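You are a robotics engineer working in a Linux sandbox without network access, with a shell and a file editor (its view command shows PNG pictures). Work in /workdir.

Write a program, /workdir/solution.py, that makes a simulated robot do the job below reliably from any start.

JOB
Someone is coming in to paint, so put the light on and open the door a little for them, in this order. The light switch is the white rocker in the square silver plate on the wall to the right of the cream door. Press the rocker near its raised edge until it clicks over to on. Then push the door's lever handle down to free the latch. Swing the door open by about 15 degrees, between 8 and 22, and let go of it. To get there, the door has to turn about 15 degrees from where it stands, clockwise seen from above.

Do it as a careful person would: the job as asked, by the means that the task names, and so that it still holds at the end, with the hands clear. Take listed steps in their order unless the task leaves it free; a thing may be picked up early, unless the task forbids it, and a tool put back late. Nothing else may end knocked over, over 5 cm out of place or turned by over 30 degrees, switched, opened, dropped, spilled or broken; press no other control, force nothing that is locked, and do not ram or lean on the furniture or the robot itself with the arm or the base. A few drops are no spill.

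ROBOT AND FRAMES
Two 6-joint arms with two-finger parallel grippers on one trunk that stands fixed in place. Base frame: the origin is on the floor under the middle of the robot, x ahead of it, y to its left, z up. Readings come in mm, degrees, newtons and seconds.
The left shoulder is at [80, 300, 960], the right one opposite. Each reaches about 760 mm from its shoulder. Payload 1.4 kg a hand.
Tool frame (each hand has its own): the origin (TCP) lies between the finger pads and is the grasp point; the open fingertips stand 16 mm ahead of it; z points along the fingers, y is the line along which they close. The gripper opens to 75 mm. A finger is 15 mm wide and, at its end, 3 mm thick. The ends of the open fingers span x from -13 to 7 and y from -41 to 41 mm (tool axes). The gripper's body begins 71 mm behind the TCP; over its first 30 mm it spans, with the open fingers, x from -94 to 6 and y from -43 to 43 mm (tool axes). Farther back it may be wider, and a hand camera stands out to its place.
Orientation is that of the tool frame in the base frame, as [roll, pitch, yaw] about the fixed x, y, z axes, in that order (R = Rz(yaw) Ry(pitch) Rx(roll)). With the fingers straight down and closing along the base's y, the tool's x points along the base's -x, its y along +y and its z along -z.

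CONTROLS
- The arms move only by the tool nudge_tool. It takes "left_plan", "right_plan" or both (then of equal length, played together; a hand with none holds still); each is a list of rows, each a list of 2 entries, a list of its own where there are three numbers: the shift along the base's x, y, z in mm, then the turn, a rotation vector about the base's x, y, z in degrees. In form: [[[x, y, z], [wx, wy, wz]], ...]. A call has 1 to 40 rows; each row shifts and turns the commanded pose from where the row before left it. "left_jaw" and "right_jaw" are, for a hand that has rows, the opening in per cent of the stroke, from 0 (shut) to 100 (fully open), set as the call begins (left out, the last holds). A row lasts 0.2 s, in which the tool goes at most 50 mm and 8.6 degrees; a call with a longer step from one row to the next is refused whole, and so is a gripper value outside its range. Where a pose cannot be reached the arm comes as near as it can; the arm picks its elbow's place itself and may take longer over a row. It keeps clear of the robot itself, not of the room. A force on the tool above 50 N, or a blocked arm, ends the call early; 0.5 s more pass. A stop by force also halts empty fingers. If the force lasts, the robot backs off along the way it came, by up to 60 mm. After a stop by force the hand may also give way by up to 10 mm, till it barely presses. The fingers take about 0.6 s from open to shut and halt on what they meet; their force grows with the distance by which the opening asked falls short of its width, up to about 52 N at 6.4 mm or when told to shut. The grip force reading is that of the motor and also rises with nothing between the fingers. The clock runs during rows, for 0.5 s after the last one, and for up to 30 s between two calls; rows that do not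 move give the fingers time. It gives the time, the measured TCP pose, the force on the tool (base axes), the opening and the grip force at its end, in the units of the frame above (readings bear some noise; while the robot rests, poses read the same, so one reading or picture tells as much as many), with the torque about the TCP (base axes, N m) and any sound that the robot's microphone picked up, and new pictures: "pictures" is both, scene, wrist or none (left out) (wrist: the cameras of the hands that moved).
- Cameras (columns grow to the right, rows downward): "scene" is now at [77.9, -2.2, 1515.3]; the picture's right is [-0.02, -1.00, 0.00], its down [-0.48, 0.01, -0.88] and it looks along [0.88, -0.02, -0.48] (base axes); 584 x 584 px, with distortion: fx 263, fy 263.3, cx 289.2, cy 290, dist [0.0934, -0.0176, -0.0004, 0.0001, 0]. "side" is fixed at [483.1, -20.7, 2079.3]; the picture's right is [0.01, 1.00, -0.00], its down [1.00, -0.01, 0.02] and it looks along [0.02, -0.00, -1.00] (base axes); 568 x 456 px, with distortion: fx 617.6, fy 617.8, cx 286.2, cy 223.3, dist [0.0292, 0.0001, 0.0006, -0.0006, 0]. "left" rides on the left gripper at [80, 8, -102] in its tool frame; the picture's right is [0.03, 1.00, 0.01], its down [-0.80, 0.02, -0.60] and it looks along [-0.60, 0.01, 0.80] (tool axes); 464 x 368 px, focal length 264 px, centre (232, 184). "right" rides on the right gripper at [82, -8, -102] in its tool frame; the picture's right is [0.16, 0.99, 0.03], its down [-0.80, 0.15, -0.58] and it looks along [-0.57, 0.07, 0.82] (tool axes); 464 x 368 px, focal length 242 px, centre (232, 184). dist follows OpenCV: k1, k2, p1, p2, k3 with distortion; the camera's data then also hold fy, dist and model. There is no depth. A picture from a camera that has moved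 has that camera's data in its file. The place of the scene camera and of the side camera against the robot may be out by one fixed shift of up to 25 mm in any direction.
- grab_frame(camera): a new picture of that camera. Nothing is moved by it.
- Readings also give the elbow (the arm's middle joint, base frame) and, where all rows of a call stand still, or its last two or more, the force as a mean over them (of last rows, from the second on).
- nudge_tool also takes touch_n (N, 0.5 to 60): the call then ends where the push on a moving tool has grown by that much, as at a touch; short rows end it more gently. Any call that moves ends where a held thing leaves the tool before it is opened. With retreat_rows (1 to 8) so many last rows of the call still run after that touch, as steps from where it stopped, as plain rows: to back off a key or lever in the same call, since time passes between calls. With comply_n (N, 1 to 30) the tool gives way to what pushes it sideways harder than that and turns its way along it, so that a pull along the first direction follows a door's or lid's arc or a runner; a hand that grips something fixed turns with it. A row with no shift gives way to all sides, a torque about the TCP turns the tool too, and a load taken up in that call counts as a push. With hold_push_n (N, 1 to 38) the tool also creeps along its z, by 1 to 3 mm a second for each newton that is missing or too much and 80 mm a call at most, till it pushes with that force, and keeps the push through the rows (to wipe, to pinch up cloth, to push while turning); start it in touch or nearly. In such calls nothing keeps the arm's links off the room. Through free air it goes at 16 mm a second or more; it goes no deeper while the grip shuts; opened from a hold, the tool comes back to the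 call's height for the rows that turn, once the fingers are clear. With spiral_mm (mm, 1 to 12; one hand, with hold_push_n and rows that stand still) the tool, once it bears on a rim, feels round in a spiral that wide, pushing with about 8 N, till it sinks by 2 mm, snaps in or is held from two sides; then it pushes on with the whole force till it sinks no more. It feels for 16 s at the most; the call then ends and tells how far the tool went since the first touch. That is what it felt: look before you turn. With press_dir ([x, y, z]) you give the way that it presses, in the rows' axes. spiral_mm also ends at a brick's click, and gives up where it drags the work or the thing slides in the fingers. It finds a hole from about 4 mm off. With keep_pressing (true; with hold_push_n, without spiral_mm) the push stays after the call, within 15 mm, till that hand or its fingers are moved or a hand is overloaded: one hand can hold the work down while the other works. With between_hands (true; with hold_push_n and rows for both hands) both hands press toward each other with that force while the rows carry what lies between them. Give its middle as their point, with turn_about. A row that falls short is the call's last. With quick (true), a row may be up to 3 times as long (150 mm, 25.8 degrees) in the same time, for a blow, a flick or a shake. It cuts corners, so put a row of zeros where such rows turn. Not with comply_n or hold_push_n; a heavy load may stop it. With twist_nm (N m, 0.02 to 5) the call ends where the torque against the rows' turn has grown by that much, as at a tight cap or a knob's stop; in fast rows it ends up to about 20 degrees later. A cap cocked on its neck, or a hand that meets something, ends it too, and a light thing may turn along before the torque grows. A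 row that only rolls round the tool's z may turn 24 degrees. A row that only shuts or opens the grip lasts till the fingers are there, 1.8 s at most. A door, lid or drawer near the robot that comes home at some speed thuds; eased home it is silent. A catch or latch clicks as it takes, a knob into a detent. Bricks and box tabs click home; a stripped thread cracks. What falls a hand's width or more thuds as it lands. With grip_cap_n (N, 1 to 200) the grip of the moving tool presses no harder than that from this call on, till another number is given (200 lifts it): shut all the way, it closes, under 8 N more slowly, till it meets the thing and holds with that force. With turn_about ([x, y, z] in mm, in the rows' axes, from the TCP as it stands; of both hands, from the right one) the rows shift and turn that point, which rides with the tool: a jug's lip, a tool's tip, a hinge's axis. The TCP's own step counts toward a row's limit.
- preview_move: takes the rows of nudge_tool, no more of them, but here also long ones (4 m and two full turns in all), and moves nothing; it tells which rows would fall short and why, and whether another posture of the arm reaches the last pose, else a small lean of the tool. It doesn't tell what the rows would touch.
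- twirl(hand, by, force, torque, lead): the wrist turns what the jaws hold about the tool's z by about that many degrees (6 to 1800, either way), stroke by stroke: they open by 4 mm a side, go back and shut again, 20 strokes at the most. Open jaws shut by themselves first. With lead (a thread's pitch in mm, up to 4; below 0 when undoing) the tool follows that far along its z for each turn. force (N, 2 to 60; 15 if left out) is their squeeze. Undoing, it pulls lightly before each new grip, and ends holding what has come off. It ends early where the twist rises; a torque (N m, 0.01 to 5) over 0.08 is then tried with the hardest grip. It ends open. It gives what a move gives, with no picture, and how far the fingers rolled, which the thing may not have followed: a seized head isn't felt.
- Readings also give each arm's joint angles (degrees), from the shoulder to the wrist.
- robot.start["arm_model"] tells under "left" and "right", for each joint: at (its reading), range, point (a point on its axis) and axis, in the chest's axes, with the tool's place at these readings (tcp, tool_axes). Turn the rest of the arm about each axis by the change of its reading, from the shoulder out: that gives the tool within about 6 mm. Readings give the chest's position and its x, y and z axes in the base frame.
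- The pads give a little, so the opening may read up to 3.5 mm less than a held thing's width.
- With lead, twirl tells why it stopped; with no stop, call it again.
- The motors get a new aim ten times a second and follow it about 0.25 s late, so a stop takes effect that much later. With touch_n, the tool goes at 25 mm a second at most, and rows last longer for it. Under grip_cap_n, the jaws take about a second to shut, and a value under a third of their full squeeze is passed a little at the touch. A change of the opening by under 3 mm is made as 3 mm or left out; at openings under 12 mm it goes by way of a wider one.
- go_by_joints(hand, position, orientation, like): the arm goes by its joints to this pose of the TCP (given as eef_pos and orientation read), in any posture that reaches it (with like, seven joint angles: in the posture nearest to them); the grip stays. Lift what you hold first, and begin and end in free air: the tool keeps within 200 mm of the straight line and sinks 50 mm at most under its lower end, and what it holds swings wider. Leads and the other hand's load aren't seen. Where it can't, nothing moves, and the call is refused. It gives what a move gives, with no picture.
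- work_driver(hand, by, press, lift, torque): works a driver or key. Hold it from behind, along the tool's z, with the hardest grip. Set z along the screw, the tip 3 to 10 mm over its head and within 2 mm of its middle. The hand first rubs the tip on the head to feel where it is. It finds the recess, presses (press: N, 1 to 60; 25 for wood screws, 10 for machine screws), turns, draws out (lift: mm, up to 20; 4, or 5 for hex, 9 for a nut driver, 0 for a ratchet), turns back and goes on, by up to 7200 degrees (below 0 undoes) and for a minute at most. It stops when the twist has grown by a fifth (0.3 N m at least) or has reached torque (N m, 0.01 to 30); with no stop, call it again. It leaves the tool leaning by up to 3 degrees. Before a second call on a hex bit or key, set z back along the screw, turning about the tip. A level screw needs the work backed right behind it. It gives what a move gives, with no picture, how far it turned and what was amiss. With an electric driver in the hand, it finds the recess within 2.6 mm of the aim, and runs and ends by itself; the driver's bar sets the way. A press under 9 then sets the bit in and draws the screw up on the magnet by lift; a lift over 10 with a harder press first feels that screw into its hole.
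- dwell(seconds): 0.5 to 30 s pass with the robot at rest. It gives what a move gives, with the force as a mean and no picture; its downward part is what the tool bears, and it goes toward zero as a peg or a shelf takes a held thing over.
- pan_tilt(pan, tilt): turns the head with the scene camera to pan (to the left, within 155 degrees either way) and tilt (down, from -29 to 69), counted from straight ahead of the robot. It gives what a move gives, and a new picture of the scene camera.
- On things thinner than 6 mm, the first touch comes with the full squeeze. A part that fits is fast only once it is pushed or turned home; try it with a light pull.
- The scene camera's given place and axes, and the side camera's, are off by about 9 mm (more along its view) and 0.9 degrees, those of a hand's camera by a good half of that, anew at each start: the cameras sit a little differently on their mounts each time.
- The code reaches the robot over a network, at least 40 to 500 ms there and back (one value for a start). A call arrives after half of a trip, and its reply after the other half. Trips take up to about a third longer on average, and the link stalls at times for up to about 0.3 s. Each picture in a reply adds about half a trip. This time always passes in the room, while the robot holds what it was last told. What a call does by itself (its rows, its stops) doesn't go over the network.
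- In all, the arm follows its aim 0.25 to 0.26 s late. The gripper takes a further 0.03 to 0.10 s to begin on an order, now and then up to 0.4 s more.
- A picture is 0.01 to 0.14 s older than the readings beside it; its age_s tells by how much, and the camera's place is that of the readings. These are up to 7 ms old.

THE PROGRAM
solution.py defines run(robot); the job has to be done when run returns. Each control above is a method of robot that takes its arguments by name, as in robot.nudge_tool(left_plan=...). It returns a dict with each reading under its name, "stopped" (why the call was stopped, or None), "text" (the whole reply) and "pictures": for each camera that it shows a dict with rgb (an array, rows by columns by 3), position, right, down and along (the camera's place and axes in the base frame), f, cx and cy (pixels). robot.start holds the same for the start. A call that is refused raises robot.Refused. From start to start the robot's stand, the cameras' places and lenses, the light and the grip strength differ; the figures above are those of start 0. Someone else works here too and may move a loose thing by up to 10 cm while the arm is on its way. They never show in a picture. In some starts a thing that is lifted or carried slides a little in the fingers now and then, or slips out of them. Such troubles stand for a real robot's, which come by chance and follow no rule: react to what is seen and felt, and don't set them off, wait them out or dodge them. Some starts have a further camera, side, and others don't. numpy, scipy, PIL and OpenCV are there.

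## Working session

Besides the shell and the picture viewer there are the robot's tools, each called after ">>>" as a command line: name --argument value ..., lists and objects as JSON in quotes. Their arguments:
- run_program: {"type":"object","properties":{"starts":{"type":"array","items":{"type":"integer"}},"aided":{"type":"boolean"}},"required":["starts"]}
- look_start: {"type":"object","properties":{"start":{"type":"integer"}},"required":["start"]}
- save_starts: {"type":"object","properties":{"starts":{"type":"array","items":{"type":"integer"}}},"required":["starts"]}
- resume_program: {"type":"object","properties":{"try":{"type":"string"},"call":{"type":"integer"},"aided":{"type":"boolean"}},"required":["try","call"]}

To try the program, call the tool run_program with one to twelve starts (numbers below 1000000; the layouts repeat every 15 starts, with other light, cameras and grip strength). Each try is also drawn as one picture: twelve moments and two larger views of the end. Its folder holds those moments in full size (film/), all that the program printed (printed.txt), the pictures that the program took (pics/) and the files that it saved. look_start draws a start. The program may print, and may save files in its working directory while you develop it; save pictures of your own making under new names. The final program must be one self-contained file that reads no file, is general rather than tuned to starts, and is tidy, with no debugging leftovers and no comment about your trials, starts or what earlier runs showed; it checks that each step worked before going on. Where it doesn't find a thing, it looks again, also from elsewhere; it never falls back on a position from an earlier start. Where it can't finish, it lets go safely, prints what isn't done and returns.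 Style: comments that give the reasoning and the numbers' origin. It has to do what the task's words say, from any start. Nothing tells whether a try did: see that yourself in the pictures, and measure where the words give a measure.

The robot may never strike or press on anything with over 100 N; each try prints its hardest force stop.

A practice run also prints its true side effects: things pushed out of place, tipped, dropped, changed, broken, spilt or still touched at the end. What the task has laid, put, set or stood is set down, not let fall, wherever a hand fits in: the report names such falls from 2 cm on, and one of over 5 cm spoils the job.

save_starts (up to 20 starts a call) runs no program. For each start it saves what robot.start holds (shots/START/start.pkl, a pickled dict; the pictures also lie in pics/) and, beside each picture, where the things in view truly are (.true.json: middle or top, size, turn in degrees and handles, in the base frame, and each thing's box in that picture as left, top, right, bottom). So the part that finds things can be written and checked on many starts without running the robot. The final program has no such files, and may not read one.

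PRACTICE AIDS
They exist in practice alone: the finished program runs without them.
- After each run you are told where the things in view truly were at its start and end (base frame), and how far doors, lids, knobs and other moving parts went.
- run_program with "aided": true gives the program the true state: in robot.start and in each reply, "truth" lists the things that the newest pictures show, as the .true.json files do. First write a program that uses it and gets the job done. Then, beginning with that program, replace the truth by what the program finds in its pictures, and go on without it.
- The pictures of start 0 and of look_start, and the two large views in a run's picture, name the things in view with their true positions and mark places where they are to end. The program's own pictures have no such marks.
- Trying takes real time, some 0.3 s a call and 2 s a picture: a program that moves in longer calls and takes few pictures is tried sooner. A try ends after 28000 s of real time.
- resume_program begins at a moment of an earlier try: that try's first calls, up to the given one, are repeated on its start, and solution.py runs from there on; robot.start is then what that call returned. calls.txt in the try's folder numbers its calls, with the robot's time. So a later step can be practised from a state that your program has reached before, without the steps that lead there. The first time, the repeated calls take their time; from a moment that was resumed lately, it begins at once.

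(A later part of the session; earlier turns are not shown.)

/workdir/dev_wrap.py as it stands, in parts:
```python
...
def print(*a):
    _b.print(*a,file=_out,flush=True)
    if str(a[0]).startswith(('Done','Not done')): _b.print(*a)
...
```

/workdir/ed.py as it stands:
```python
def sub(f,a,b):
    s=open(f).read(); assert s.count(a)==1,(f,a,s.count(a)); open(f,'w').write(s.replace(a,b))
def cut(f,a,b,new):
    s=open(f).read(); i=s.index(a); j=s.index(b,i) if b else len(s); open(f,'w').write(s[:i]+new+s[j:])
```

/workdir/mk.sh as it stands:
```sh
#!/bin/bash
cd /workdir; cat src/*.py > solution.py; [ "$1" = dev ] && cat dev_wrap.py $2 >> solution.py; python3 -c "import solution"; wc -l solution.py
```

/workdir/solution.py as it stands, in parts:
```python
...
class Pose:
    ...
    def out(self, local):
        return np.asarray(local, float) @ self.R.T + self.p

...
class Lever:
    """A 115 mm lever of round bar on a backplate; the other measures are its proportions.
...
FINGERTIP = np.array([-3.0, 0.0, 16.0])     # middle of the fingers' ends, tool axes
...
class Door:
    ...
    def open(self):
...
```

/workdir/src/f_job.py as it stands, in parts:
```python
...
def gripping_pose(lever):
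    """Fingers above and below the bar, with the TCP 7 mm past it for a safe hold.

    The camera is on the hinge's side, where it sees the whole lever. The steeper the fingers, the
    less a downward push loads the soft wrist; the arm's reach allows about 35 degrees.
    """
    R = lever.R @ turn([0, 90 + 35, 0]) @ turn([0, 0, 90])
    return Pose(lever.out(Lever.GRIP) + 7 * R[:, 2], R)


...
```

```bash
cd /workdir; for s in 9 12; do echo == $s; grep -E "TAKE|take_lever/set_jaw|_creep|let_go/back_off" runs/011_start$s/detail.txt | awk '/TAKE/{p=1} p' | cut -c1-150; done; ./mk.sh; python3 - <<'E'
import ast,re
s=open('/workdir/solution.py').read()
print('dev leftovers:',re.findall(r'truth|pickle|open\([\'"]|inject',s))
t=ast.parse(s)
names={n.name for n in ast.walk(t) if isinstance(n,(ast.FunctionDef,ast.ClassDef))}|{n.id for n in ast.walk(t) if isinstance(n,ast.Name) and isinstance(n.ctx,ast.Store)}
print('unused:',[n for n in names if len(re.findall(r'\b'+n+r'\b',s))<2])
E
md5sum solution.py
```

```text
== 9
TAKE {'take': 1, 'swing': 0} 0
34 open/_take/take_lever/set_jaw 82.5 [ 563.9  307.2 1048.1] F [-4.2  1.4 -1.3] w 46.9 [7.0, -0.0, 0.0]  
35 open/_take/take_lever/_creep/creep 85.0 [ 579.7  292.  1024.2] F [-6.1  1.9 -1.4] w 46.9 [7.0, -0.0, 0.0]  
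36 open/_take/take_lever/_creep/creep 86.9 [ 594.4  291.7 1017.4] F [-5.8  0.6 -0.7] w 46.9 [7.0, -0.0, 0.0]  
37 open/_take/take_lever/_creep/creep 88.5 [ 595.1  292.3 1018.8] F [-4.1  0.1 -1.1] w 46.9 [7.0, -0.0, 0.0]  
38 open/_take/take_lever/_creep/creep 90.0 [ 595.   293.3 1018.9] F [-3.7  0.3 -1. ] w 46.9 [7.0, -0.0, 0.0]  
39 open/_take/take_lever/set_jaw 92.2 [ 595.7  293.2 1019.6] F [-3.  -0.2 -0.1] w 17.0 [7.0, -0.0, 0.0]  
71 open/let_go/back_off 160.5 [ 492.2  296.7 1067.2] F [3.2 0.8 1.1] w 46.8 [7.0, -0.0, 3.9]  
TAKE {'take': 2, 'swing': 1} 0
81 open/_take/take_lever/set_jaw 183.4 [ 525.5  308.7 1048.4] F [-0.5  0.8  1.7] w 46.8 [7.0, -0.0, 3.9]  
82 open/_take/take_lever/_creep/creep 185.8 [ 538.7  293.4 1027.9] F [1.2 0.4 2.7] w 46.8 [7.0, -0.0, 3.9]  
83 open/_take/take_lever/_creep/creep 187.9 [ 550.7  292.2 1009.9] F [-4.8  0.8 -0.4] w 46.8 [7.0, -0.0, 3.9]  
84 open/_take/take_lever/_creep/creep 190.0 [ 565.6  292.2 1003.8] F [-4.1  0.1 -0.8] w 46.8 [7.0, -0.0, 3.9]  
85 open/_take/take_lever/_creep/creep 192.0 [580.4 293.3 996.5] F [-6. -0. -1.] w 46.8 [7.0, -0.0, 3.9]  
86 open/_take/take_lever/set_jaw 194.1 [581.8 293.2 998.8] F [-3.  -1.5  0.7] w 13.9 [7.0, -0.0, 4.0]  
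110 open/let_go/back_off 253.9 [ 412.9  321.  1045.3] F [ 1.9 -0.8 -0.6] w 46.9 [7.0, -0.0, 14.1]  
== 12
TAKE {'take': 1, 'swing': 0} 0
41 open/_take/take_lever/set_jaw 95.1 [ 607.2  245.  1063. ] F [-0.9  0.6  0.6] w 47.1 [7.0, -0.0, 0.0]  
42 open/_take/take_lever/_creep/creep 97.7 [ 622.6  229.8 1038.5] F [-5.5  2.2 -1.7] w 47.1 [7.0, -0.0, 0.0]  
43 open/_take/take_lever/_creep/creep 99.6 [ 636.7  227.2 1030.7] F [-7.4  1.8 -1.5] w 47.1 [7.0, -0.0, 0.0]  
44 open/_take/take_lever/_creep/creep 101.2 [ 637.7  227.3 1032.2] F [ 1.5 -0.3  1.6] w 47.1 [7.0, -0.0, 0.0]  
45 open/_take/take_lever/_creep/creep 102.7 [ 636.7  228.1 1027.5] F [ 2.8 -0.7  1.8] w 47.1 [7.0, -0.0, 0.0]  
46 open/_take/take_lever/set_jaw 104.9 [ 638.3  227.9 1030.3] F [-0.1 -0.   0.6] w 14.1 [7.0, -0.0, 0.0]  
70 open/let_go/back_off 158.3 [ 528.7  247.6 1076.9] F [2.9 1.2 0.7] w 46.4 [7.0, -0.0, 3.5]  
TAKE {'take': 2, 'swing': 0} 0
80 open/_take/take_lever/set_jaw 181.3 [ 575.2  249.5 1052.4] F [-3.1  1.4 -0.7] w 47.1 [7.0, -0.0, 3.5]  
81 open/_take/take_lever/_creep/creep 183.8 [ 590.   234.2 1031.2] F [-5.8  2.  -1.3] w 47.1 [7.0, -0.0, 3.5]  
82 open/_take/take_lever/_creep/creep 185.9 [ 605.5  230.4 1021.1] F [-6.   1.9 -1.2] w 47.1 [7.0, -0.0, 3.5]  
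83 open/_take/take_lever/_creep/creep 187.9 [ 617.3  228.3 1012.6] F [-6.2  2.1 -1. ] w 47.1 [7.0, -0.0, 3.5]  
84 open/_take/take_lever/_creep/creep 189.8 [ 631.1  225.5 1004.1] F [-6.4  1.5 -0.8] w 47.1 [7.0, -0.0, 3.5]  
85 open/_take/take_lever/set_jaw 192.0 [ 634.1  225.5 1009. ] F [-6.   1.2 -0.1] w 13.3 [7.0, -0.0, 3.6]  
112 open/let_go/back_off 251.9 [ 562.9  235.7 1054.4] F [ 3.1 -0.7  0.7] w 46.0 [7.0, -0.0, 4.7]  
TAKE {'take': 3, 'swing': 1} 0
120 open/_take/take_lever/set_jaw 270.9 [ 560.6  256.6 1047.1] F [-1.2  0.7  0.6] w 47.1 [7.0, -0.0, 4.7]  
121 open/_take/take_lever/_creep/creep 273.4 [ 574.9  238.4 1026. ] F [-5.1  2.1 -1.3] w 47.1 [7.0, -0.0, 4.7]  
122 open/_take/take_lever/_creep/creep 275.6 [ 590.9  233.3 1020.4] F [-5.2  1.8 -1.3] w 47.1 [7.0, -0.0, 4.7]  
123 open/_take/take_lever/_creep/creep 277.6 [ 605.5  230.1 1013.4] F [-5.6  1.4 -1.2] w 47.1 [7.0, -0.0, 4.7]  
124 open/_take/take_lever/_creep/creep 279.6 [ 618.7  228.8 1003.9] F [-5.2  0.8 -0.4] w 47.1 [7.0, -0.0, 4.7]  
125 open/_take/take_lever/set_jaw 281.7 [ 621.5  228.6 1008.4] F [-2.   0.7 -0.2] w 12.9 [7.0, -0.0, 4.7]  
130 open/let_go/back_off 294.6 [ 459.3  279.5 1055.2] F [ 2.6 -1.4  0.4] w 46.0 [7.0, -0.0, 14.7]  
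863 solution.py
dev leftovers: []
unused: []
11db2cd93f2c71f3cefa840c5e8994fa  solution.py
```

```bash
cd /workdir && python3 - <<'E'
from ed import *
f='src/f_job.py'
sub(f,'with the TCP 7 mm past it for a safe hold.','their tips 20 mm past it: a safe hold, short of the door.')
sub(f,'lever.out(Lever.GRIP) + 7 * R[:, 2]','lever.out(Lever.GRIP) + (20 - FINGERTIP[2]) * R[:, 2]')
E
./mk.sh; awk 'length>100{print FNR": "$0}' solution.py; md5sum solution.py
```

```text
863 solution.py
198312e25e31453f2cd50b306058d428  solution.py
```

>>> run_program --starts '[300,301,302,303,304,305,306,307,308,309,310,311]'

```text
start 300: the program ran to its end; ended at 178 s after 78 calls; force stops 0; side effects: none; picture: runs/012_start300/film.png
truly, at the start (base frame, mm): light switch rocker middle [722.0, -224.0, 1196.0], turned to -7.0 degrees (shut -7.0, open 7.0); door lever middle [766.0, 237.0, 1024.0], turned to -0.0 degrees (shut 0.0, open 40.0); door middle [769.0, 525.0, 1002.0], turned to 0.0 degrees (shut 0.0, open 100.0)
truly, at the end (base frame, mm): light switch rocker middle [722.0, -224.0, 1196.0], turned to 7.0 degrees (shut -7.0, open 7.0); door lever middle [592.0, 255.0, 1024.0], turned to -0.0 degrees (shut 0.0, open 40.0); door middle [668.0, 533.0, 1002.0], turned to 14.8 degrees (shut 0.0, open 100.0)
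truly, parts that move: light switch rocker turns from -7 (shut) to 7 (open) degrees: -7 at the start, -7 to 7 on the way, 7 at the end; door lever turns from 0 (shut) to 40 (open) degrees: -0 at the start, -0 to 40 on the way, -0 at the end; door turns from 0 (shut) to 100 (open) degrees: 0 at the start, 0 to 14.8 on the way, 14.8 at the end
Done: the light is on and the door stands open by 15 degrees.

start 301: the program ran to its end; ended at 159 s after 82 calls; force stops 0; side effects: none; picture: runs/012_start301/film.png
truly, at the start (base frame, mm): light switch rocker middle [660.0, -311.0, 1193.0], turned to -7.0 degrees (shut -7.0, open 7.0); door lever middle [717.0, 149.0, 1021.0], turned to -0.0 degrees (shut 0.0, open 40.0); door middle [728.0, 437.0, 999.0], turned to 0.0 degrees (shut 0.0, open 100.0)
truly, at the end (base frame, mm): light switch rocker middle [660.0, -311.0, 1193.0], turned to 7.0 degrees (shut -7.0, open 7.0); door lever middle [554.0, 169.0, 1021.0], turned to -0.0 degrees (shut 0.0, open 40.0); door middle [634.0, 447.0, 999.0], turned to 13.8 degrees (shut 0.0, open 100.0)
truly, parts that move: light switch rocker turns from -7 (shut) to 7 (open) degrees: -7 at the start, -7 to 7 on the way, 7 at the end; door lever turns from 0 (shut) to 40 (open) degrees: -0 at the start, -0 to 40 on the way, -0 at the end; door turns from 0 (shut) to 100 (open) degrees: 0 at the start, 0 to 14.3 on the way, 13.8 at the end
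Done: the light is on and the door stands open by 14 degrees.

start 302: the program ran to its end; ended at 171 s after 71 calls; force stops 0; side effects: none; picture: runs/012_start302/film.png
truly, at the start (base frame, mm): light switch rocker middle [697.0, -223.0, 1193.0], turned to -7.0 degrees (shut -7.0, open 7.0); door lever middle [728.0, 239.0, 1020.0], turned to -0.0 degrees (shut 0.0, open 40.0); door middle [723.0, 527.0, 999.0], turned to 0.0 degrees (shut 0.0, open 100.0)
truly, at the end (base frame, mm): light switch rocker middle [697.0, -223.0, 1193.0], turned to 7.0 degrees (shut -7.0, open 7.0); door lever middle [543.0, 255.0, 1020.0], turned to -0.0 degrees (shut 0.0, open 40.0); door middle [616.0, 534.0, 999.0], turned to 15.7 degrees (shut 0.0, open 100.0)
truly, parts that move: light switch rocker turns from -7 (shut) to 7 (open) degrees: -7 at the start, -7 to 7 on the way, 7 at the end; door lever turns from 0 (shut) to 40 (open) degrees: -0 at the start, -0 to 40 on the way, -0 at the end; door turns from 0 (shut) to 100 (open) degrees: 0 at the start, 0 to 15.7 on the way, 15.7 at the end
Done: the light is on and the door stands open by 16 degrees.

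start 303: the program ran to its end; ended at 149 s after 79 calls; force stops 0; side effects: none; picture: runs/012_start303/film.png
truly, at the start (base frame, mm): light switch rocker middle [718.0, -149.0, 1194.0], turned to -7.0 degrees (shut -7.0, open 7.0); door lever middle [718.0, 314.0, 1022.0], turned to -0.0 degrees (shut 0.0, open 40.0); door middle [694.0, 602.0, 1000.0], turned to 0.0 degrees (shut 0.0, open 100.0)
truly, at the end (base frame, mm): light switch rocker middle [718.0, -149.0, 1194.0], turned to 7.0 degrees (shut -7.0, open 7.0); door lever middle [548.0, 315.0, 1022.0], turned to -0.0 degrees (shut 0.0, open 40.0); door middle [596.0, 600.0, 1000.0], turned to 14.3 degrees (shut 0.0, open 100.0)
truly, parts that move: light switch rocker turns from -7 (shut) to 7 (open) degrees: -7 at the start, -7 to 7 on the way, 7 at the end; door lever turns from 0 (shut) to 40 (open) degrees: -0 at the start, -0 to 40 on the way, -0 at the end; door turns from 0 (shut) to 100 (open) degrees: 0 at the start, 0 to 14.3 on the way, 14.3 at the end
Done: the light is on and the door stands open by 14 degrees.

start 304: the program ran to its end; ended at 184 s after 82 calls; force stops 0; side effects: none; picture: runs/012_start304/film.png
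truly, at the start (base frame, mm): light switch rocker middle [684.0, -273.0, 1202.0], turned to -7.0 degrees (shut -7.0, open 7.0); door lever middle [745.0, 186.0, 1030.0], turned to -0.0 degrees (shut 0.0, open 40.0); door middle [759.0, 474.0, 1008.0], turned to 0.0 degrees (shut 0.0, open 100.0)
truly, at the end (base frame, mm): light switch rocker middle [684.0, -273.0, 1202.0], turned to 7.0 degrees (shut -7.0, open 7.0); door lever middle [582.0, 208.0, 1030.0], turned to -0.0 degrees (shut 0.0, open 40.0); door middle [665.0, 485.0, 1008.0], turned to 13.9 degrees (shut 0.0, open 100.0)
truly, parts that move: light switch rocker turns from -7 (shut) to 7 (open) degrees: -7 at the start, -7 to 7 on the way, 7 at the end; door lever turns from 0 (shut) to 40 (open) degrees: -0 at the start, -0 to 40 on the way, -0 at the end; door turns from 0 (shut) to 100 (open) degrees: 0 at the start, 0 to 14.1 on the way, 13.9 at the end
Done: the light is on and the door stands open by 13 degrees.

start 305: the program ran to its end; ended at 169 s after 84 calls; force stops 0; side effects: none; picture: runs/012_start305/film.png
truly, at the start (base frame, mm): light switch rocker middle [739.0, -168.0, 1185.0], turned to -7.0 degrees (shut -7.0, open 7.0); door lever middle [736.0, 295.0, 1013.0], turned to -0.0 degrees (shut 0.0, open 40.0); door middle [710.0, 582.0, 991.0], turned to 0.0 degrees (shut 0.0, open 100.0)
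truly, at the end (base frame, mm): light switch rocker middle [739.0, -168.0, 1185.0], turned to 7.0 degrees (shut -7.0, open 7.0); door lever middle [567.0, 294.0, 1013.0], turned to -0.0 degrees (shut 0.0, open 40.0); door middle [613.0, 579.0, 991.0], turned to 14.2 degrees (shut 0.0, open 100.0)
truly, parts that move: light switch rocker turns from -7 (shut) to 7 (open) degrees: -7 at the start, -7 to 7 on the way, 7 at the end; door lever turns from 0 (shut) to 40 (open) degrees: -0 at the start, -0 to 40 on the way, -0 at the end; door turns from 0 (shut) to 100 (open) degrees: 0 at the start, 0 to 14.3 on the way, 14.2 at the end
Done: the light is on and the door stands open by 14 degrees.

start 306: the program ran to its end; ended at 174 s after 75 calls; force stops 0; side effects: none; picture: runs/012_start306/film.png
truly, at the start (base frame, mm): light switch rocker middle [651.0, -284.0, 1200.0], turned to -7.0 degrees (shut -7.0, open 7.0); door lever middle [680.0, 178.0, 1028.0], turned to -0.0 degrees (shut 0.0, open 40.0); door middle [675.0, 466.0, 1006.0], turned to 0.0 degrees (shut 0.0, open 100.0)
truly, at the end (base frame, mm): light switch rocker middle [651.0, -284.0, 1200.0], turned to 7.0 degrees (shut -7.0, open 7.0); door lever middle [510.0, 190.0, 1028.0], turned to -0.0 degrees (shut 0.0, open 40.0); door middle [576.0, 471.0, 1006.0], turned to 14.4 degrees (shut 0.0, open 100.0)
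truly, parts that move: light switch rocker turns from -7 (shut) to 7 (open) degrees: -7 at the start, -7 to 7 on the way, 7 at the end; door lever turns from 0 (shut) to 40 (open) degrees: -0 at the start, -0 to 40 on the way, -0 at the end; door turns from 0 (shut) to 100 (open) degrees: 0 at the start, 0 to 14.5 on the way, 14.4 at the end
Done: the light is on and the door stands open by 15 degrees.

start 307: the program ran to its end; ended at 154 s after 81 calls; force stops 0; side effects: none; picture: runs/012_start307/film.png
truly, at the start (base frame, mm): light switch rocker middle [658.0, -279.0, 1203.0], turned to -7.0 degrees (shut -7.0, open 7.0); door lever middle [716.0, 180.0, 1031.0], turned to -0.0 degrees (shut 0.0, open 40.0); door middle [728.0, 469.0, 1009.0], turned to 0.0 degrees (shut 0.0, open 100.0)
truly, at the end (base frame, mm): light switch rocker middle [658.0, -279.0, 1203.0], turned to 7.0 degrees (shut -7.0, open 7.0); door lever middle [549.0, 202.0, 1031.0], turned to -0.0 degrees (shut 0.0, open 40.0); door middle [632.0, 479.0, 1009.0], turned to 14.2 degrees (shut 0.0, open 100.0)
truly, parts that move: light switch rocker turns from -7 (shut) to 7 (open) degrees: -7 at the start, -7 to 7 on the way, 7 at the end; door lever turns from 0 (shut) to 40 (open) degrees: -0 at the start, -0 to 40 on the way, -0 at the end; door turns from 0 (shut) to 100 (open) degrees: 0 at the start, 0 to 14.2 on the way, 14.2 at the end
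Done: the light is on and the door stands open by 14 degrees.

start 308: the program ran to its end; ended at 149 s after 76 calls; force stops 0; side effects: none; picture: runs/012_start308/film.png
truly, at the start (base frame, mm): light switch rocker middle [675.0, -223.0, 1203.0], turned to -7.0 degrees (shut -7.0, open 7.0); door lever middle [680.0, 240.0, 1031.0], turned to -0.0 degrees (shut 0.0, open 40.0); door middle [659.0, 527.0, 1009.0], turned to 0.0 degrees (shut 0.0, open 100.0)
truly, at the end (base frame, mm): light switch rocker middle [675.0, -223.0, 1203.0], turned to 7.0 degrees (shut -7.0, open 7.0); door lever middle [501.0, 244.0, 1031.0], turned to -0.0 degrees (shut 0.0, open 40.0); door middle [556.0, 527.0, 1009.0], turned to 15.2 degrees (shut 0.0, open 100.0)
truly, parts that move: light switch rocker turns from -7 (shut) to 7 (open) degrees: -7 at the start, -7 to 7 on the way, 7 at the end; door lever turns from 0 (shut) to 40 (open) degrees: -0 at the start, -0 to 40 on the way, -0 at the end; door turns from 0 (shut) to 100 (open) degrees: 0 at the start, 0 to 15.2 on the way, 15.2 at the end
Done: the light is on and the door stands open by 15 degrees.

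start 309: the program ran to its end; ended at 151 s after 73 calls; force stops 0; side effects: none; picture: runs/012_start309/film.png
truly, at the start (base frame, mm): light switch rocker middle [691.0, -214.0, 1188.0], turned to -7.0 degrees (shut -7.0, open 7.0); door lever middle [684.0, 249.0, 1016.0], turned to -0.0 degrees (shut 0.0, open 40.0); door middle [656.0, 536.0, 994.0], turned to 0.0 degrees (shut 0.0, open 100.0)
truly, at the end (base frame, mm): light switch rocker middle [691.0, -214.0, 1188.0], turned to 7.0 degrees (shut -7.0, open 7.0); door lever middle [513.0, 248.0, 1016.0], turned to -0.0 degrees (shut 0.0, open 40.0); door middle [557.0, 533.0, 994.0], turned to 14.4 degrees (shut 0.0, open 100.0)
truly, parts that move: light switch rocker turns from -7 (shut) to 7 (open) degrees: -7 at the start, -7 to 7 on the way, 7 at the end; door lever turns from 0 (shut) to 40 (open) degrees: -0 at the start, -0 to 40 on the way, -0 at the end; door turns from 0 (shut) to 100 (open) degrees: 0 at the start, 0 to 14.4 on the way, 14.4 at the end
Done: the light is on and the door stands open by 14 degrees.

start 310: the program ran to its end; ended at 148 s after 76 calls; force stops 0; side effects: none; picture: runs/012_start310/film.png
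truly, at the start (base frame, mm): light switch rocker middle [679.0, -326.0, 1191.0], turned to -7.0 degrees (shut -7.0, open 7.0); door lever middle [748.0, 132.0, 1018.0], turned to -0.0 degrees (shut 0.0, open 40.0); door middle [767.0, 420.0, 997.0], turned to 0.0 degrees (shut 0.0, open 100.0)
truly, at the end (base frame, mm): light switch rocker middle [679.0, -326.0, 1191.0], turned to 7.0 degrees (shut -7.0, open 7.0); door lever middle [578.0, 159.0, 1018.0], turned to -0.0 degrees (shut 0.0, open 40.0); door middle [669.0, 433.0, 997.0], turned to 14.5 degrees (shut 0.0, open 100.0)
truly, parts that move: light switch rocker turns from -7 (shut) to 7 (open) degrees: -7 at the start, -7 to 7 on the way, 7 at the end; door lever turns from 0 (shut) to 40 (open) degrees: -0 at the start, -0 to 40 on the way, -0 at the end; door turns from 0 (shut) to 100 (open) degrees: 0 at the start, 0 to 14.5 on the way, 14.5 at the end
Done: the light is on and the door stands open by 14 degrees.

start 311: the program ran to its end; ended at 142 s after 71 calls; force stops 0; side effects: none; picture: runs/012_start311/film.png
truly, at the start (base frame, mm): light switch rocker middle [689.0, -244.0, 1203.0], turned to -7.0 degrees (shut -7.0, open 7.0); door lever middle [748.0, 215.0, 1030.0], turned to -0.0 degrees (shut 0.0, open 40.0); door middle [761.0, 503.0, 1009.0], turned to 0.0 degrees (shut 0.0, open 100.0)
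truly, at the end (base frame, mm): light switch rocker middle [689.0, -244.0, 1202.0], turned to 7.0 degrees (shut -7.0, open 7.0); door lever middle [577.0, 238.0, 1030.0], turned to -0.0 degrees (shut 0.0, open 40.0); door middle [662.0, 514.0, 1009.0], turned to 14.5 degrees (shut 0.0, open 100.0)
truly, parts that move: light switch rocker turns from -7 (shut) to 7 (open) degrees: -7 at the start, -7 to 7 on the way, 7 at the end; door lever turns from 0 (shut) to 40 (open) degrees: -0 at the start, -0 to 40 on the way, -0 at the end; door turns from 0 (shut) to 100 (open) degrees: 0 at the start, 0 to 14.5 on the way, 14.5 at the end
Done: the light is on and the door stands open by 14 degrees.
```

View /workdir/runs/012_start304/film.png

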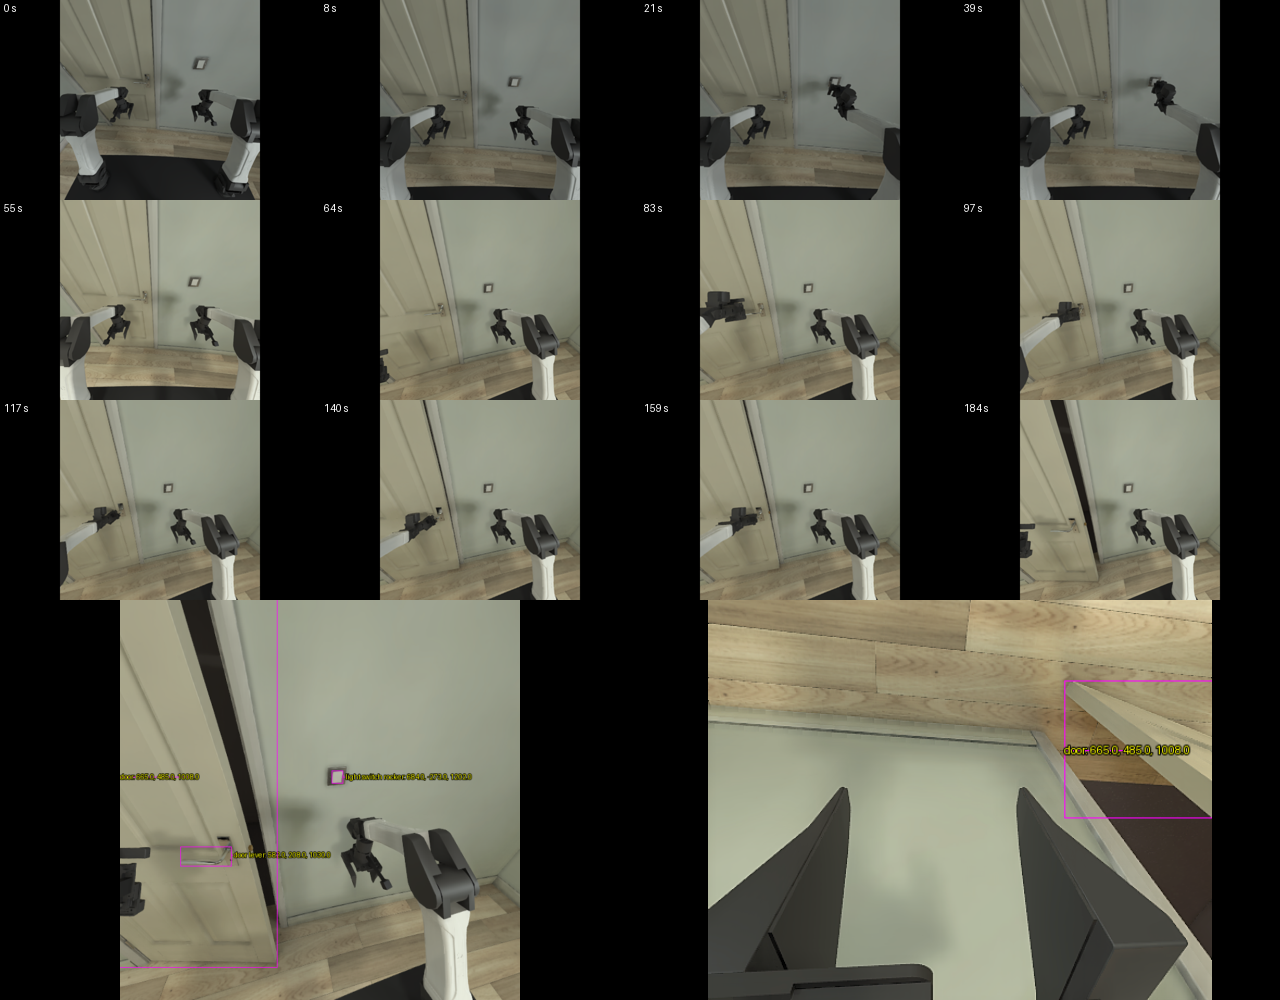

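```bash
cd /workdir && ls runs/012_start304; cut -c1-200 runs/012_start304/calls.txt | sed -n '1,14p;40,50p'
```

```text
calls.txt
film
film.png
pics
printed.txt
solution.py
1 1.3 s pan_tilt
2 5.0 s pan_tilt
3 8.4 s pan_tilt
4 12.7 s nudge_tool
5 13.7 s nudge_tool
6 16.6 s nudge_tool
7 17.8 s nudge_tool
8 20.8 s nudge_tool
9 21.8 s nudge_tool
10 25.7 s nudge_tool
11 27.4 s nudge_tool
12 29.0 s nudge_tool
13 30.5 s nudge_tool
14 31.9 s nudge_tool
40 91.0 s nudge_tool
41 93.4 s nudge_tool
42 95.5 s nudge_tool
43 97.4 s nudge_tool
44 99.2 s nudge_tool
45 101.3 s nudge_tool
46 103.6 s nudge_tool
47 105.8 s nudge_tool
48 108.2 s nudge_tool
49 110.4 s nudge_tool
50 112.6 s nudge_tool
```

>>> run_program --starts '[312,313,314,45006,45020,91208,150012,270013,480014,600010,777771,987650]'

```text
start 312: the program ran to its end; ended at 160 s after 75 calls; force stops 0; side effects: none; picture: runs/013_start312/film.png
truly, at the start (base frame, mm): light switch rocker middle [656.0, -288.0, 1203.0], turned to -7.0 degrees (shut -7.0, open 7.0); door lever middle [718.0, 171.0, 1030.0], turned to -0.0 degrees (shut 0.0, open 40.0); door middle [734.0, 459.0, 1009.0], turned to 0.0 degrees (shut 0.0, open 100.0)
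truly, at the end (base frame, mm): light switch rocker middle [656.0, -288.0, 1203.0], turned to 7.0 degrees (shut -7.0, open 7.0); door lever middle [552.0, 194.0, 1030.0], turned to -0.0 degrees (shut 0.0, open 40.0); door middle [637.0, 470.0, 1009.0], turned to 14.2 degrees (shut 0.0, open 100.0)
truly, parts that move: light switch rocker turns from -7 (shut) to 7 (open) degrees: -7 at the start, -7 to 7 on the way, 7 at the end; door lever turns from 0 (shut) to 40 (open) degrees: -0 at the start, -0 to 40 on the way, -0 at the end; door turns from 0 (shut) to 100 (open) degrees: 0 at the start, 0 to 14.2 on the way, 14.2 at the end
Done: the light is on and the door stands open by 14 degrees.

start 313: the program ran to its end; ended at 174 s after 76 calls; force stops 0; side effects: none; picture: runs/013_start313/film.png
truly, at the start (base frame, mm): light switch rocker middle [696.0, -250.0, 1203.0], turned to -7.0 degrees (shut -7.0, open 7.0); door lever middle [758.0, 208.0, 1030.0], turned to -0.0 degrees (shut 0.0, open 40.0); door middle [773.0, 497.0, 1009.0], turned to 0.0 degrees (shut 0.0, open 100.0)
truly, at the end (base frame, mm): light switch rocker middle [696.0, -250.0, 1203.0], turned to 7.0 degrees (shut -7.0, open 7.0); door lever middle [588.0, 233.0, 1030.0], turned to -0.0 degrees (shut 0.0, open 40.0); door middle [674.0, 508.0, 1009.0], turned to 14.5 degrees (shut 0.0, open 100.0)
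truly, parts that move: light switch rocker turns from -7 (shut) to 7 (open) degrees: -7 at the start, -7 to 7 on the way, 7 at the end; door lever turns from 0 (shut) to 40 (open) degrees: -0 at the start, -0 to 40 on the way, -0 at the end; door turns from 0 (shut) to 100 (open) degrees: 0 at the start, 0 to 14.5 on the way, 14.5 at the end
Done: the light is on and the door stands open by 14 degrees.

start 314: the program ran to its end; ended at 162 s after 74 calls; force stops 0; side effects: none; picture: runs/013_start314/film.png
truly, at the start (base frame, mm): light switch rocker middle [652.0, -271.0, 1197.0], turned to -7.0 degrees (shut -7.0, open 7.0); door lever middle [716.0, 188.0, 1025.0], turned to -0.0 degrees (shut 0.0, open 40.0); door middle [732.0, 476.0, 1003.0], turned to 0.0 degrees (shut 0.0, open 100.0)
truly, at the end (base frame, mm): light switch rocker middle [652.0, -271.0, 1197.0], turned to 7.0 degrees (shut -7.0, open 7.0); door lever middle [546.0, 213.0, 1025.0], turned to -0.0 degrees (shut 0.0, open 40.0); door middle [634.0, 488.0, 1003.0], turned to 14.5 degrees (shut 0.0, open 100.0)
truly, parts that move: light switch rocker turns from -7 (shut) to 7 (open) degrees: -7 at the start, -7 to 7 on the way, 7 at the end; door lever turns from 0 (shut) to 40 (open) degrees: -0 at the start, -0 to 40 on the way, -0 at the end; door turns from 0 (shut) to 100 (open) degrees: 0 at the start, 0 to 14.5 on the way, 14.5 at the end
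Done: the light is on and the door stands open by 14 degrees.

start 45006: the program ran to its end; ended at 146 s after 75 calls; force stops 0; side effects: none; picture: runs/013_start45006/film.png
truly, at the start (base frame, mm): light switch rocker middle [651.0, -284.0, 1200.0], turned to -7.0 degrees (shut -7.0, open 7.0); door lever middle [680.0, 178.0, 1028.0], turned to -0.0 degrees (shut 0.0, open 40.0); door middle [675.0, 466.0, 1006.0], turned to 0.0 degrees (shut 0.0, open 100.0)
truly, at the end (base frame, mm): light switch rocker middle [651.0, -284.0, 1200.0], turned to 7.0 degrees (shut -7.0, open 7.0); door lever middle [517.0, 188.0, 1028.0], turned to -0.0 degrees (shut 0.0, open 40.0); door middle [581.0, 470.0, 1006.0], turned to 13.8 degrees (shut 0.0, open 100.0)
truly, parts that move: light switch rocker turns from -7 (shut) to 7 (open) degrees: -7 at the start, -7 to 7 on the way, 7 at the end; door lever turns from 0 (shut) to 40 (open) degrees: -0 at the start, -0 to 40 on the way, -0 at the end; door turns from 0 (shut) to 100 (open) degrees: 0 at the start, 0 to 14.2 on the way, 13.8 at the end
Done: the light is on and the door stands open by 14 degrees.

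start 45020: the program ran to its end; ended at 173 s after 80 calls; force stops 0; side effects: none; picture: runs/013_start45020/film.png
truly, at the start (base frame, mm): light switch rocker middle [739.0, -168.0, 1185.0], turned to -7.0 degrees (shut -7.0, open 7.0); door lever middle [736.0, 295.0, 1013.0], turned to -0.0 degrees (shut 0.0, open 40.0); door middle [710.0, 582.0, 991.0], turned to 0.0 degrees (shut 0.0, open 100.0)
truly, at the end (base frame, mm): light switch rocker middle [739.0, -168.0, 1185.0], turned to 7.0 degrees (shut -7.0, open 7.0); door lever middle [563.0, 295.0, 1013.0], turned to -0.0 degrees (shut 0.0, open 40.0); door middle [610.0, 580.0, 991.0], turned to 14.6 degrees (shut 0.0, open 100.0)
truly, parts that move: light switch rocker turns from -7 (shut) to 7 (open) degrees: -7 at the start, -7 to 7 on the way, 7 at the end; door lever turns from 0 (shut) to 40 (open) degrees: -0 at the start, -0 to 40 on the way, -0 at the end; door turns from 0 (shut) to 100 (open) degrees: 0 at the start, 0 to 14.6 on the way, 14.6 at the end
Done: the light is on and the door stands open by 15 degrees.

start 91208: the program ran to its end; ended at 143 s after 74 calls; force stops 0; side effects: none; picture: runs/013_start91208/film.png
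truly, at the start (base frame, mm): light switch rocker middle [675.0, -223.0, 1203.0], turned to -7.0 degrees (shut -7.0, open 7.0); door lever middle [680.0, 240.0, 1031.0], turned to -0.0 degrees (shut 0.0, open 40.0); door middle [659.0, 527.0, 1009.0], turned to 0.0 degrees (shut 0.0, open 100.0)
truly, at the end (base frame, mm): light switch rocker middle [675.0, -223.0, 1203.0], turned to 7.0 degrees (shut -7.0, open 7.0); door lever middle [500.0, 244.0, 1031.0], turned to -0.0 degrees (shut 0.0, open 40.0); door middle [555.0, 527.0, 1009.0], turned to 15.2 degrees (shut 0.0, open 100.0)
truly, parts that move: light switch rocker turns from -7 (shut) to 7 (open) degrees: -7 at the start, -7 to 7 on the way, 7 at the end; door lever turns from 0 (shut) to 40 (open) degrees: -0 at the start, -0 to 40 on the way, -0 at the end; door turns from 0 (shut) to 100 (open) degrees: 0 at the start, 0 to 15.2 on the way, 15.2 at the end
Done: the light is on and the door stands open by 15 degrees.

start 150012: the program ran to its end; ended at 167 s after 81 calls; force stops 0; side effects: none; picture: runs/013_start150012/film.png
truly, at the start (base frame, mm): light switch rocker middle [656.0, -288.0, 1203.0], turned to -7.0 degrees (shut -7.0, open 7.0); door lever middle [718.0, 171.0, 1030.0], turned to -0.0 degrees (shut 0.0, open 40.0); door middle [734.0, 459.0, 1009.0], turned to 0.0 degrees (shut 0.0, open 100.0)
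truly, at the end (base frame, mm): light switch rocker middle [656.0, -288.0, 1203.0], turned to 7.0 degrees (shut -7.0, open 7.0); door lever middle [555.0, 194.0, 1030.0], turned to -0.0 degrees (shut 0.0, open 40.0); door middle [639.0, 470.0, 1009.0], turned to 13.9 degrees (shut 0.0, open 100.0)
truly, parts that move: light switch rocker turns from -7 (shut) to 7 (open) degrees: -7 at the start, -7 to 7 on the way, 7 at the end; door lever turns from 0 (shut) to 40 (open) degrees: -0 at the start, -0 to 40 on the way, -0 at the end; door turns from 0 (shut) to 100 (open) degrees: 0 at the start, 0 to 14.1 on the way, 13.9 at the end
Done: the light is on and the door stands open by 13 degrees.

start 270013: the program ran to its end; ended at 169 s after 74 calls; force stops 0; side effects: none; picture: runs/013_start270013/film.png
truly, at the start (base frame, mm): light switch rocker middle [696.0, -250.0, 1203.0], turned to -7.0 degrees (shut -7.0, open 7.0); door lever middle [758.0, 208.0, 1030.0], turned to -0.0 degrees (shut 0.0, open 40.0); door middle [773.0, 497.0, 1009.0], turned to 0.0 degrees (shut 0.0, open 100.0)
truly, at the end (base frame, mm): light switch rocker middle [696.0, -250.0, 1203.0], turned to 7.0 degrees (shut -7.0, open 7.0); door lever middle [585.0, 234.0, 1030.0], turned to -0.0 degrees (shut 0.0, open 40.0); door middle [673.0, 509.0, 1009.0], turned to 14.7 degrees (shut 0.0, open 100.0)
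truly, parts that move: light switch rocker turns from -7 (shut) to 7 (open) degrees: -7 at the start, -7 to 7 on the way, 7 at the end; door lever turns from 0 (shut) to 40 (open) degrees: -0 at the start, -0 to 40 on the way, -0 at the end; door turns from 0 (shut) to 100 (open) degrees: 0 at the start, 0 to 14.7 on the way, 14.7 at the end
Done: the light is on and the door stands open by 14 degrees.

start 480014: the program ran to its end; ended at 154 s after 78 calls; force stops 0; side effects: none; picture: runs/013_start480014/film.png
truly, at the start (base frame, mm): light switch rocker middle [652.0, -271.0, 1197.0], turned to -7.0 degrees (shut -7.0, open 7.0); door lever middle [716.0, 188.0, 1025.0], turned to -0.0 degrees (shut 0.0, open 40.0); door middle [732.0, 476.0, 1003.0], turned to 0.0 degrees (shut 0.0, open 100.0)
truly, at the end (base frame, mm): light switch rocker middle [652.0, -271.0, 1197.0], turned to 7.0 degrees (shut -7.0, open 7.0); door lever middle [548.0, 212.0, 1025.0], turned to -0.0 degrees (shut 0.0, open 40.0); door middle [635.0, 487.0, 1003.0], turned to 14.4 degrees (shut 0.0, open 100.0)
truly, parts that move: light switch rocker turns from -7 (shut) to 7 (open) degrees: -7 at the start, -7 to 7 on the way, 7 at the end; door lever turns from 0 (shut) to 40 (open) degrees: -0 at the start, -0 to 40 on the way, -0 at the end; door turns from 0 (shut) to 100 (open) degrees: 0 at the start, 0 to 14.4 on the way, 14.4 at the end
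Done: the light is on and the door stands open by 14 degrees.

start 600010: the program ran to its end; ended at 151 s after 80 calls; force stops 0; side effects: none; picture: runs/013_start600010/film.png
truly, at the start (base frame, mm): light switch rocker middle [679.0, -326.0, 1191.0], turned to -7.0 degrees (shut -7.0, open 7.0); door lever middle [748.0, 132.0, 1018.0], turned to -0.0 degrees (shut 0.0, open 40.0); door middle [767.0, 420.0, 997.0], turned to 0.0 degrees (shut 0.0, open 100.0)
truly, at the end (base frame, mm): light switch rocker middle [679.0, -326.0, 1191.0], turned to 7.0 degrees (shut -7.0, open 7.0); door lever middle [579.0, 158.0, 1018.0], turned to -0.0 degrees (shut 0.0, open 40.0); door middle [669.0, 433.0, 997.0], turned to 14.4 degrees (shut 0.0, open 100.0)
truly, parts that move: light switch rocker turns from -7 (shut) to 7 (open) degrees: -7 at the start, -7 to 7 on the way, 7 at the end; door lever turns from 0 (shut) to 40 (open) degrees: -0 at the start, -0 to 40 on the way, -0 at the end; door turns from 0 (shut) to 100 (open) degrees: 0 at the start, 0 to 14.5 on the way, 14.4 at the end
Done: the light is on and the door stands open by 14 degrees.

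start 777771: the program ran to its end; ended at 168 s after 76 calls; force stops 0; side effects: none; picture: runs/013_start777771/film.png
truly, at the start (base frame, mm): light switch rocker middle [651.0, -284.0, 1200.0], turned to -7.0 degrees (shut -7.0, open 7.0); door lever middle [680.0, 178.0, 1028.0], turned to -0.0 degrees (shut 0.0, open 40.0); door middle [675.0, 466.0, 1006.0], turned to 0.0 degrees (shut 0.0, open 100.0)
truly, at the end (base frame, mm): light switch rocker middle [651.0, -284.0, 1200.0], turned to 7.0 degrees (shut -7.0, open 7.0); door lever middle [507.0, 190.0, 1028.0], turned to -0.0 degrees (shut 0.0, open 40.0); door middle [575.0, 471.0, 1006.0], turned to 14.6 degrees (shut 0.0, open 100.0)
truly, parts that move: light switch rocker turns from -7 (shut) to 7 (open) degrees: -7 at the start, -7 to 7 on the way, 7 at the end; door lever turns from 0 (shut) to 40 (open) degrees: -0 at the start, -0 to 40 on the way, -0 at the end; door turns from 0 (shut) to 100 (open) degrees: 0 at the start, 0 to 14.6 on the way, 14.6 at the end
Done: the light is on and the door stands open by 15 degrees.

start 987650: the program ran to its end; ended at 166 s after 80 calls; force stops 0; side effects: none; picture: runs/013_start987650/film.png
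truly, at the start (base frame, mm): light switch rocker middle [739.0, -168.0, 1185.0], turned to -7.0 degrees (shut -7.0, open 7.0); door lever middle [736.0, 295.0, 1013.0], turned to -0.0 degrees (shut 0.0, open 40.0); door middle [710.0, 582.0, 991.0], turned to 0.0 degrees (shut 0.0, open 100.0)
truly, at the end (base frame, mm): light switch rocker middle [739.0, -168.0, 1185.0], turned to 7.0 degrees (shut -7.0, open 7.0); door lever middle [571.0, 294.0, 1013.0], turned to -0.0 degrees (shut 0.0, open 40.0); door middle [615.0, 579.0, 991.0], turned to 13.9 degrees (shut 0.0, open 100.0)
truly, parts that move: light switch rocker turns from -7 (shut) to 7 (open) degrees: -7 at the start, -7 to 7 on the way, 7 at the end; door lever turns from 0 (shut) to 40 (open) degrees: -0 at the start, -0 to 40 on the way, -0 at the end; door turns from 0 (shut) to 100 (open) degrees: 0 at the start, 0 to 14.1 on the way, 13.9 at the end
Done: the light is on and the door stands open by 14 degrees.
```

```bash
cd /workdir && ls runs/013_start312/pics | head -8; for d in runs/012_* runs/013_*; do echo -n "${d#runs/} "; ls $d/pics | grep -v json | sed 's/\.[a-z]*$//; s/_scene/s/; s/_right/R/; s/_left/L/; s/_side/x/; s/^0*//' | tr '\n' ' '; echo; done; md5sum solution.py runs/013_start312/solution.py runs/012_start300/solution.py
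```

```text
000_left.json
000_left.png
000_right.json
000_right.png
000_scene.json
000_scene.png
000_side.json
000_side.png
012_start300 L R s x 1s 2s 3s 4s 6R 9R 12R 30R 33s 35s 36s 38L 41L 44L 97L 99L 
012_start301 L R s x 1s 2s 3s 5R 8R 10R 25R 28s 30s 31s 33L 36L 39L 41L 100L 102L 
012_start302 L R s x 1s 2s 3s 5R 8R 11R 26R 29s 31s 32s 34L 37L 40L 42L 45L 89L 91L 
012_start303 L R s x 1s 2s 3s 5R 8R 10R 26R 29s 31s 32s 34L 37L 39L 42L 95L 98L 
012_start304 L R s x 1s 2s 3s 5R 8R 11R 30R 33s 35s 36s 38L 41L 44L 46L 49L 102L 104L 
012_start305 L R s x 1s 2s 3s 5R 8R 10R 32R 35s 37s 38s 40L 43L 45L 48L 51L 103L 106L 
012_start306 L R s x 1s 2s 3s 4s 6R 9R 12R 30R 33s 35s 36s 38L 41L 44L 46L 94L 96L 
012_start307 L R s x 1s 2s 3s 5R 8R 10R 27R 31s 33s 34s 36L 39L 41L 44L 46L 98L 101L 
012_start308 L R s x 1s 2s 3s 5R 8R 10R 24R 27s 29s 30s 32L 35L 37L 40L 42L 45L 93L 95L 
012_start309 L R s x 1s 2s 3s 5R 8R 10R 26R 30s 32s 33s 35L 38L 40L 43L 90L 92L 
012_start310 L R s x 1s 2s 3s 5R 8R 10R 26R 29s 31s 32s 34L 37L 39L 91L 94L 
012_start311 L R s x 1s 2s 3s 5R 8R 10R 26R 29s 31s 32s 34L 37L 40L 87L 89L 
013_start150012 L R s x 1s 2s 3s 5R 8R 11R 27R 30s 32s 33s 35L 38L 40L 43L 45L 97L 100L 102L 
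013_start270013 L R s x 1s 2s 3s 5R 8R 11R 29R 32s 34s 35s 37L 40L 43L 45L 93L 95L 
013_start312 L R s x 1s 2s 3s 5R 8R 11R 27R 30s 32s 33s 35L 38L 40L 43L 45L 93L 95L 
013_start313 L R s x 1s 2s 3s 5R 8R 11R 27R 31s 33s 34s 36L 39L 42L 44L 95L 98L 
013_start314 L R s x 1s 2s 3s 5R 8R 11R 27R 30s 32s 33s 35L 38L 41L 91L 94L 
013_start45006 L R s x 1s 2s 3s 5R 8R 10R 26R 29s 31s 32s 34L 37L 39L 42L 88L 90L 93L 
013_start45020 L R s x 1s 2s 3s 5R 8R 11R 27R 30s 32s 33s 35L 38L 40L 43L 46L 99L 101L 
013_start480014 L R s x 1s 2s 3s 5R 8R 10R 27R 30s 32s 33s 35L 38L 40L 43L 95L 98L 
013_start600010 L R s x 1s 2s 3s 5R 8R 10R 30R 33s 35s 36s 38L 41L 43L 46L 97L 99L 
013_start777771 L R s x 1s 2s 3s 5R 8R 11R 30R 33s 35s 36s 38L 41L 43L 46L 94L 96L 
013_start91208 L R s x 1s 2s 3s 5R 8R 10R 27R 31s 33s 34s 36L 39L 41L 44L 46L 91L 93L 
013_start987650 L R s x 1s 2s 3s 5R 8R 11R 27R 30s 32s 33s 35L 38L 40L 43L 98L 100L 
198312e25e31453f2cd50b306058d428  solution.py
198312e25e31453f2cd50b306058d428  runs/013_start312/solution.py
198312e25e31453f2cd50b306058d428  runs/012_start300/solution.py
```

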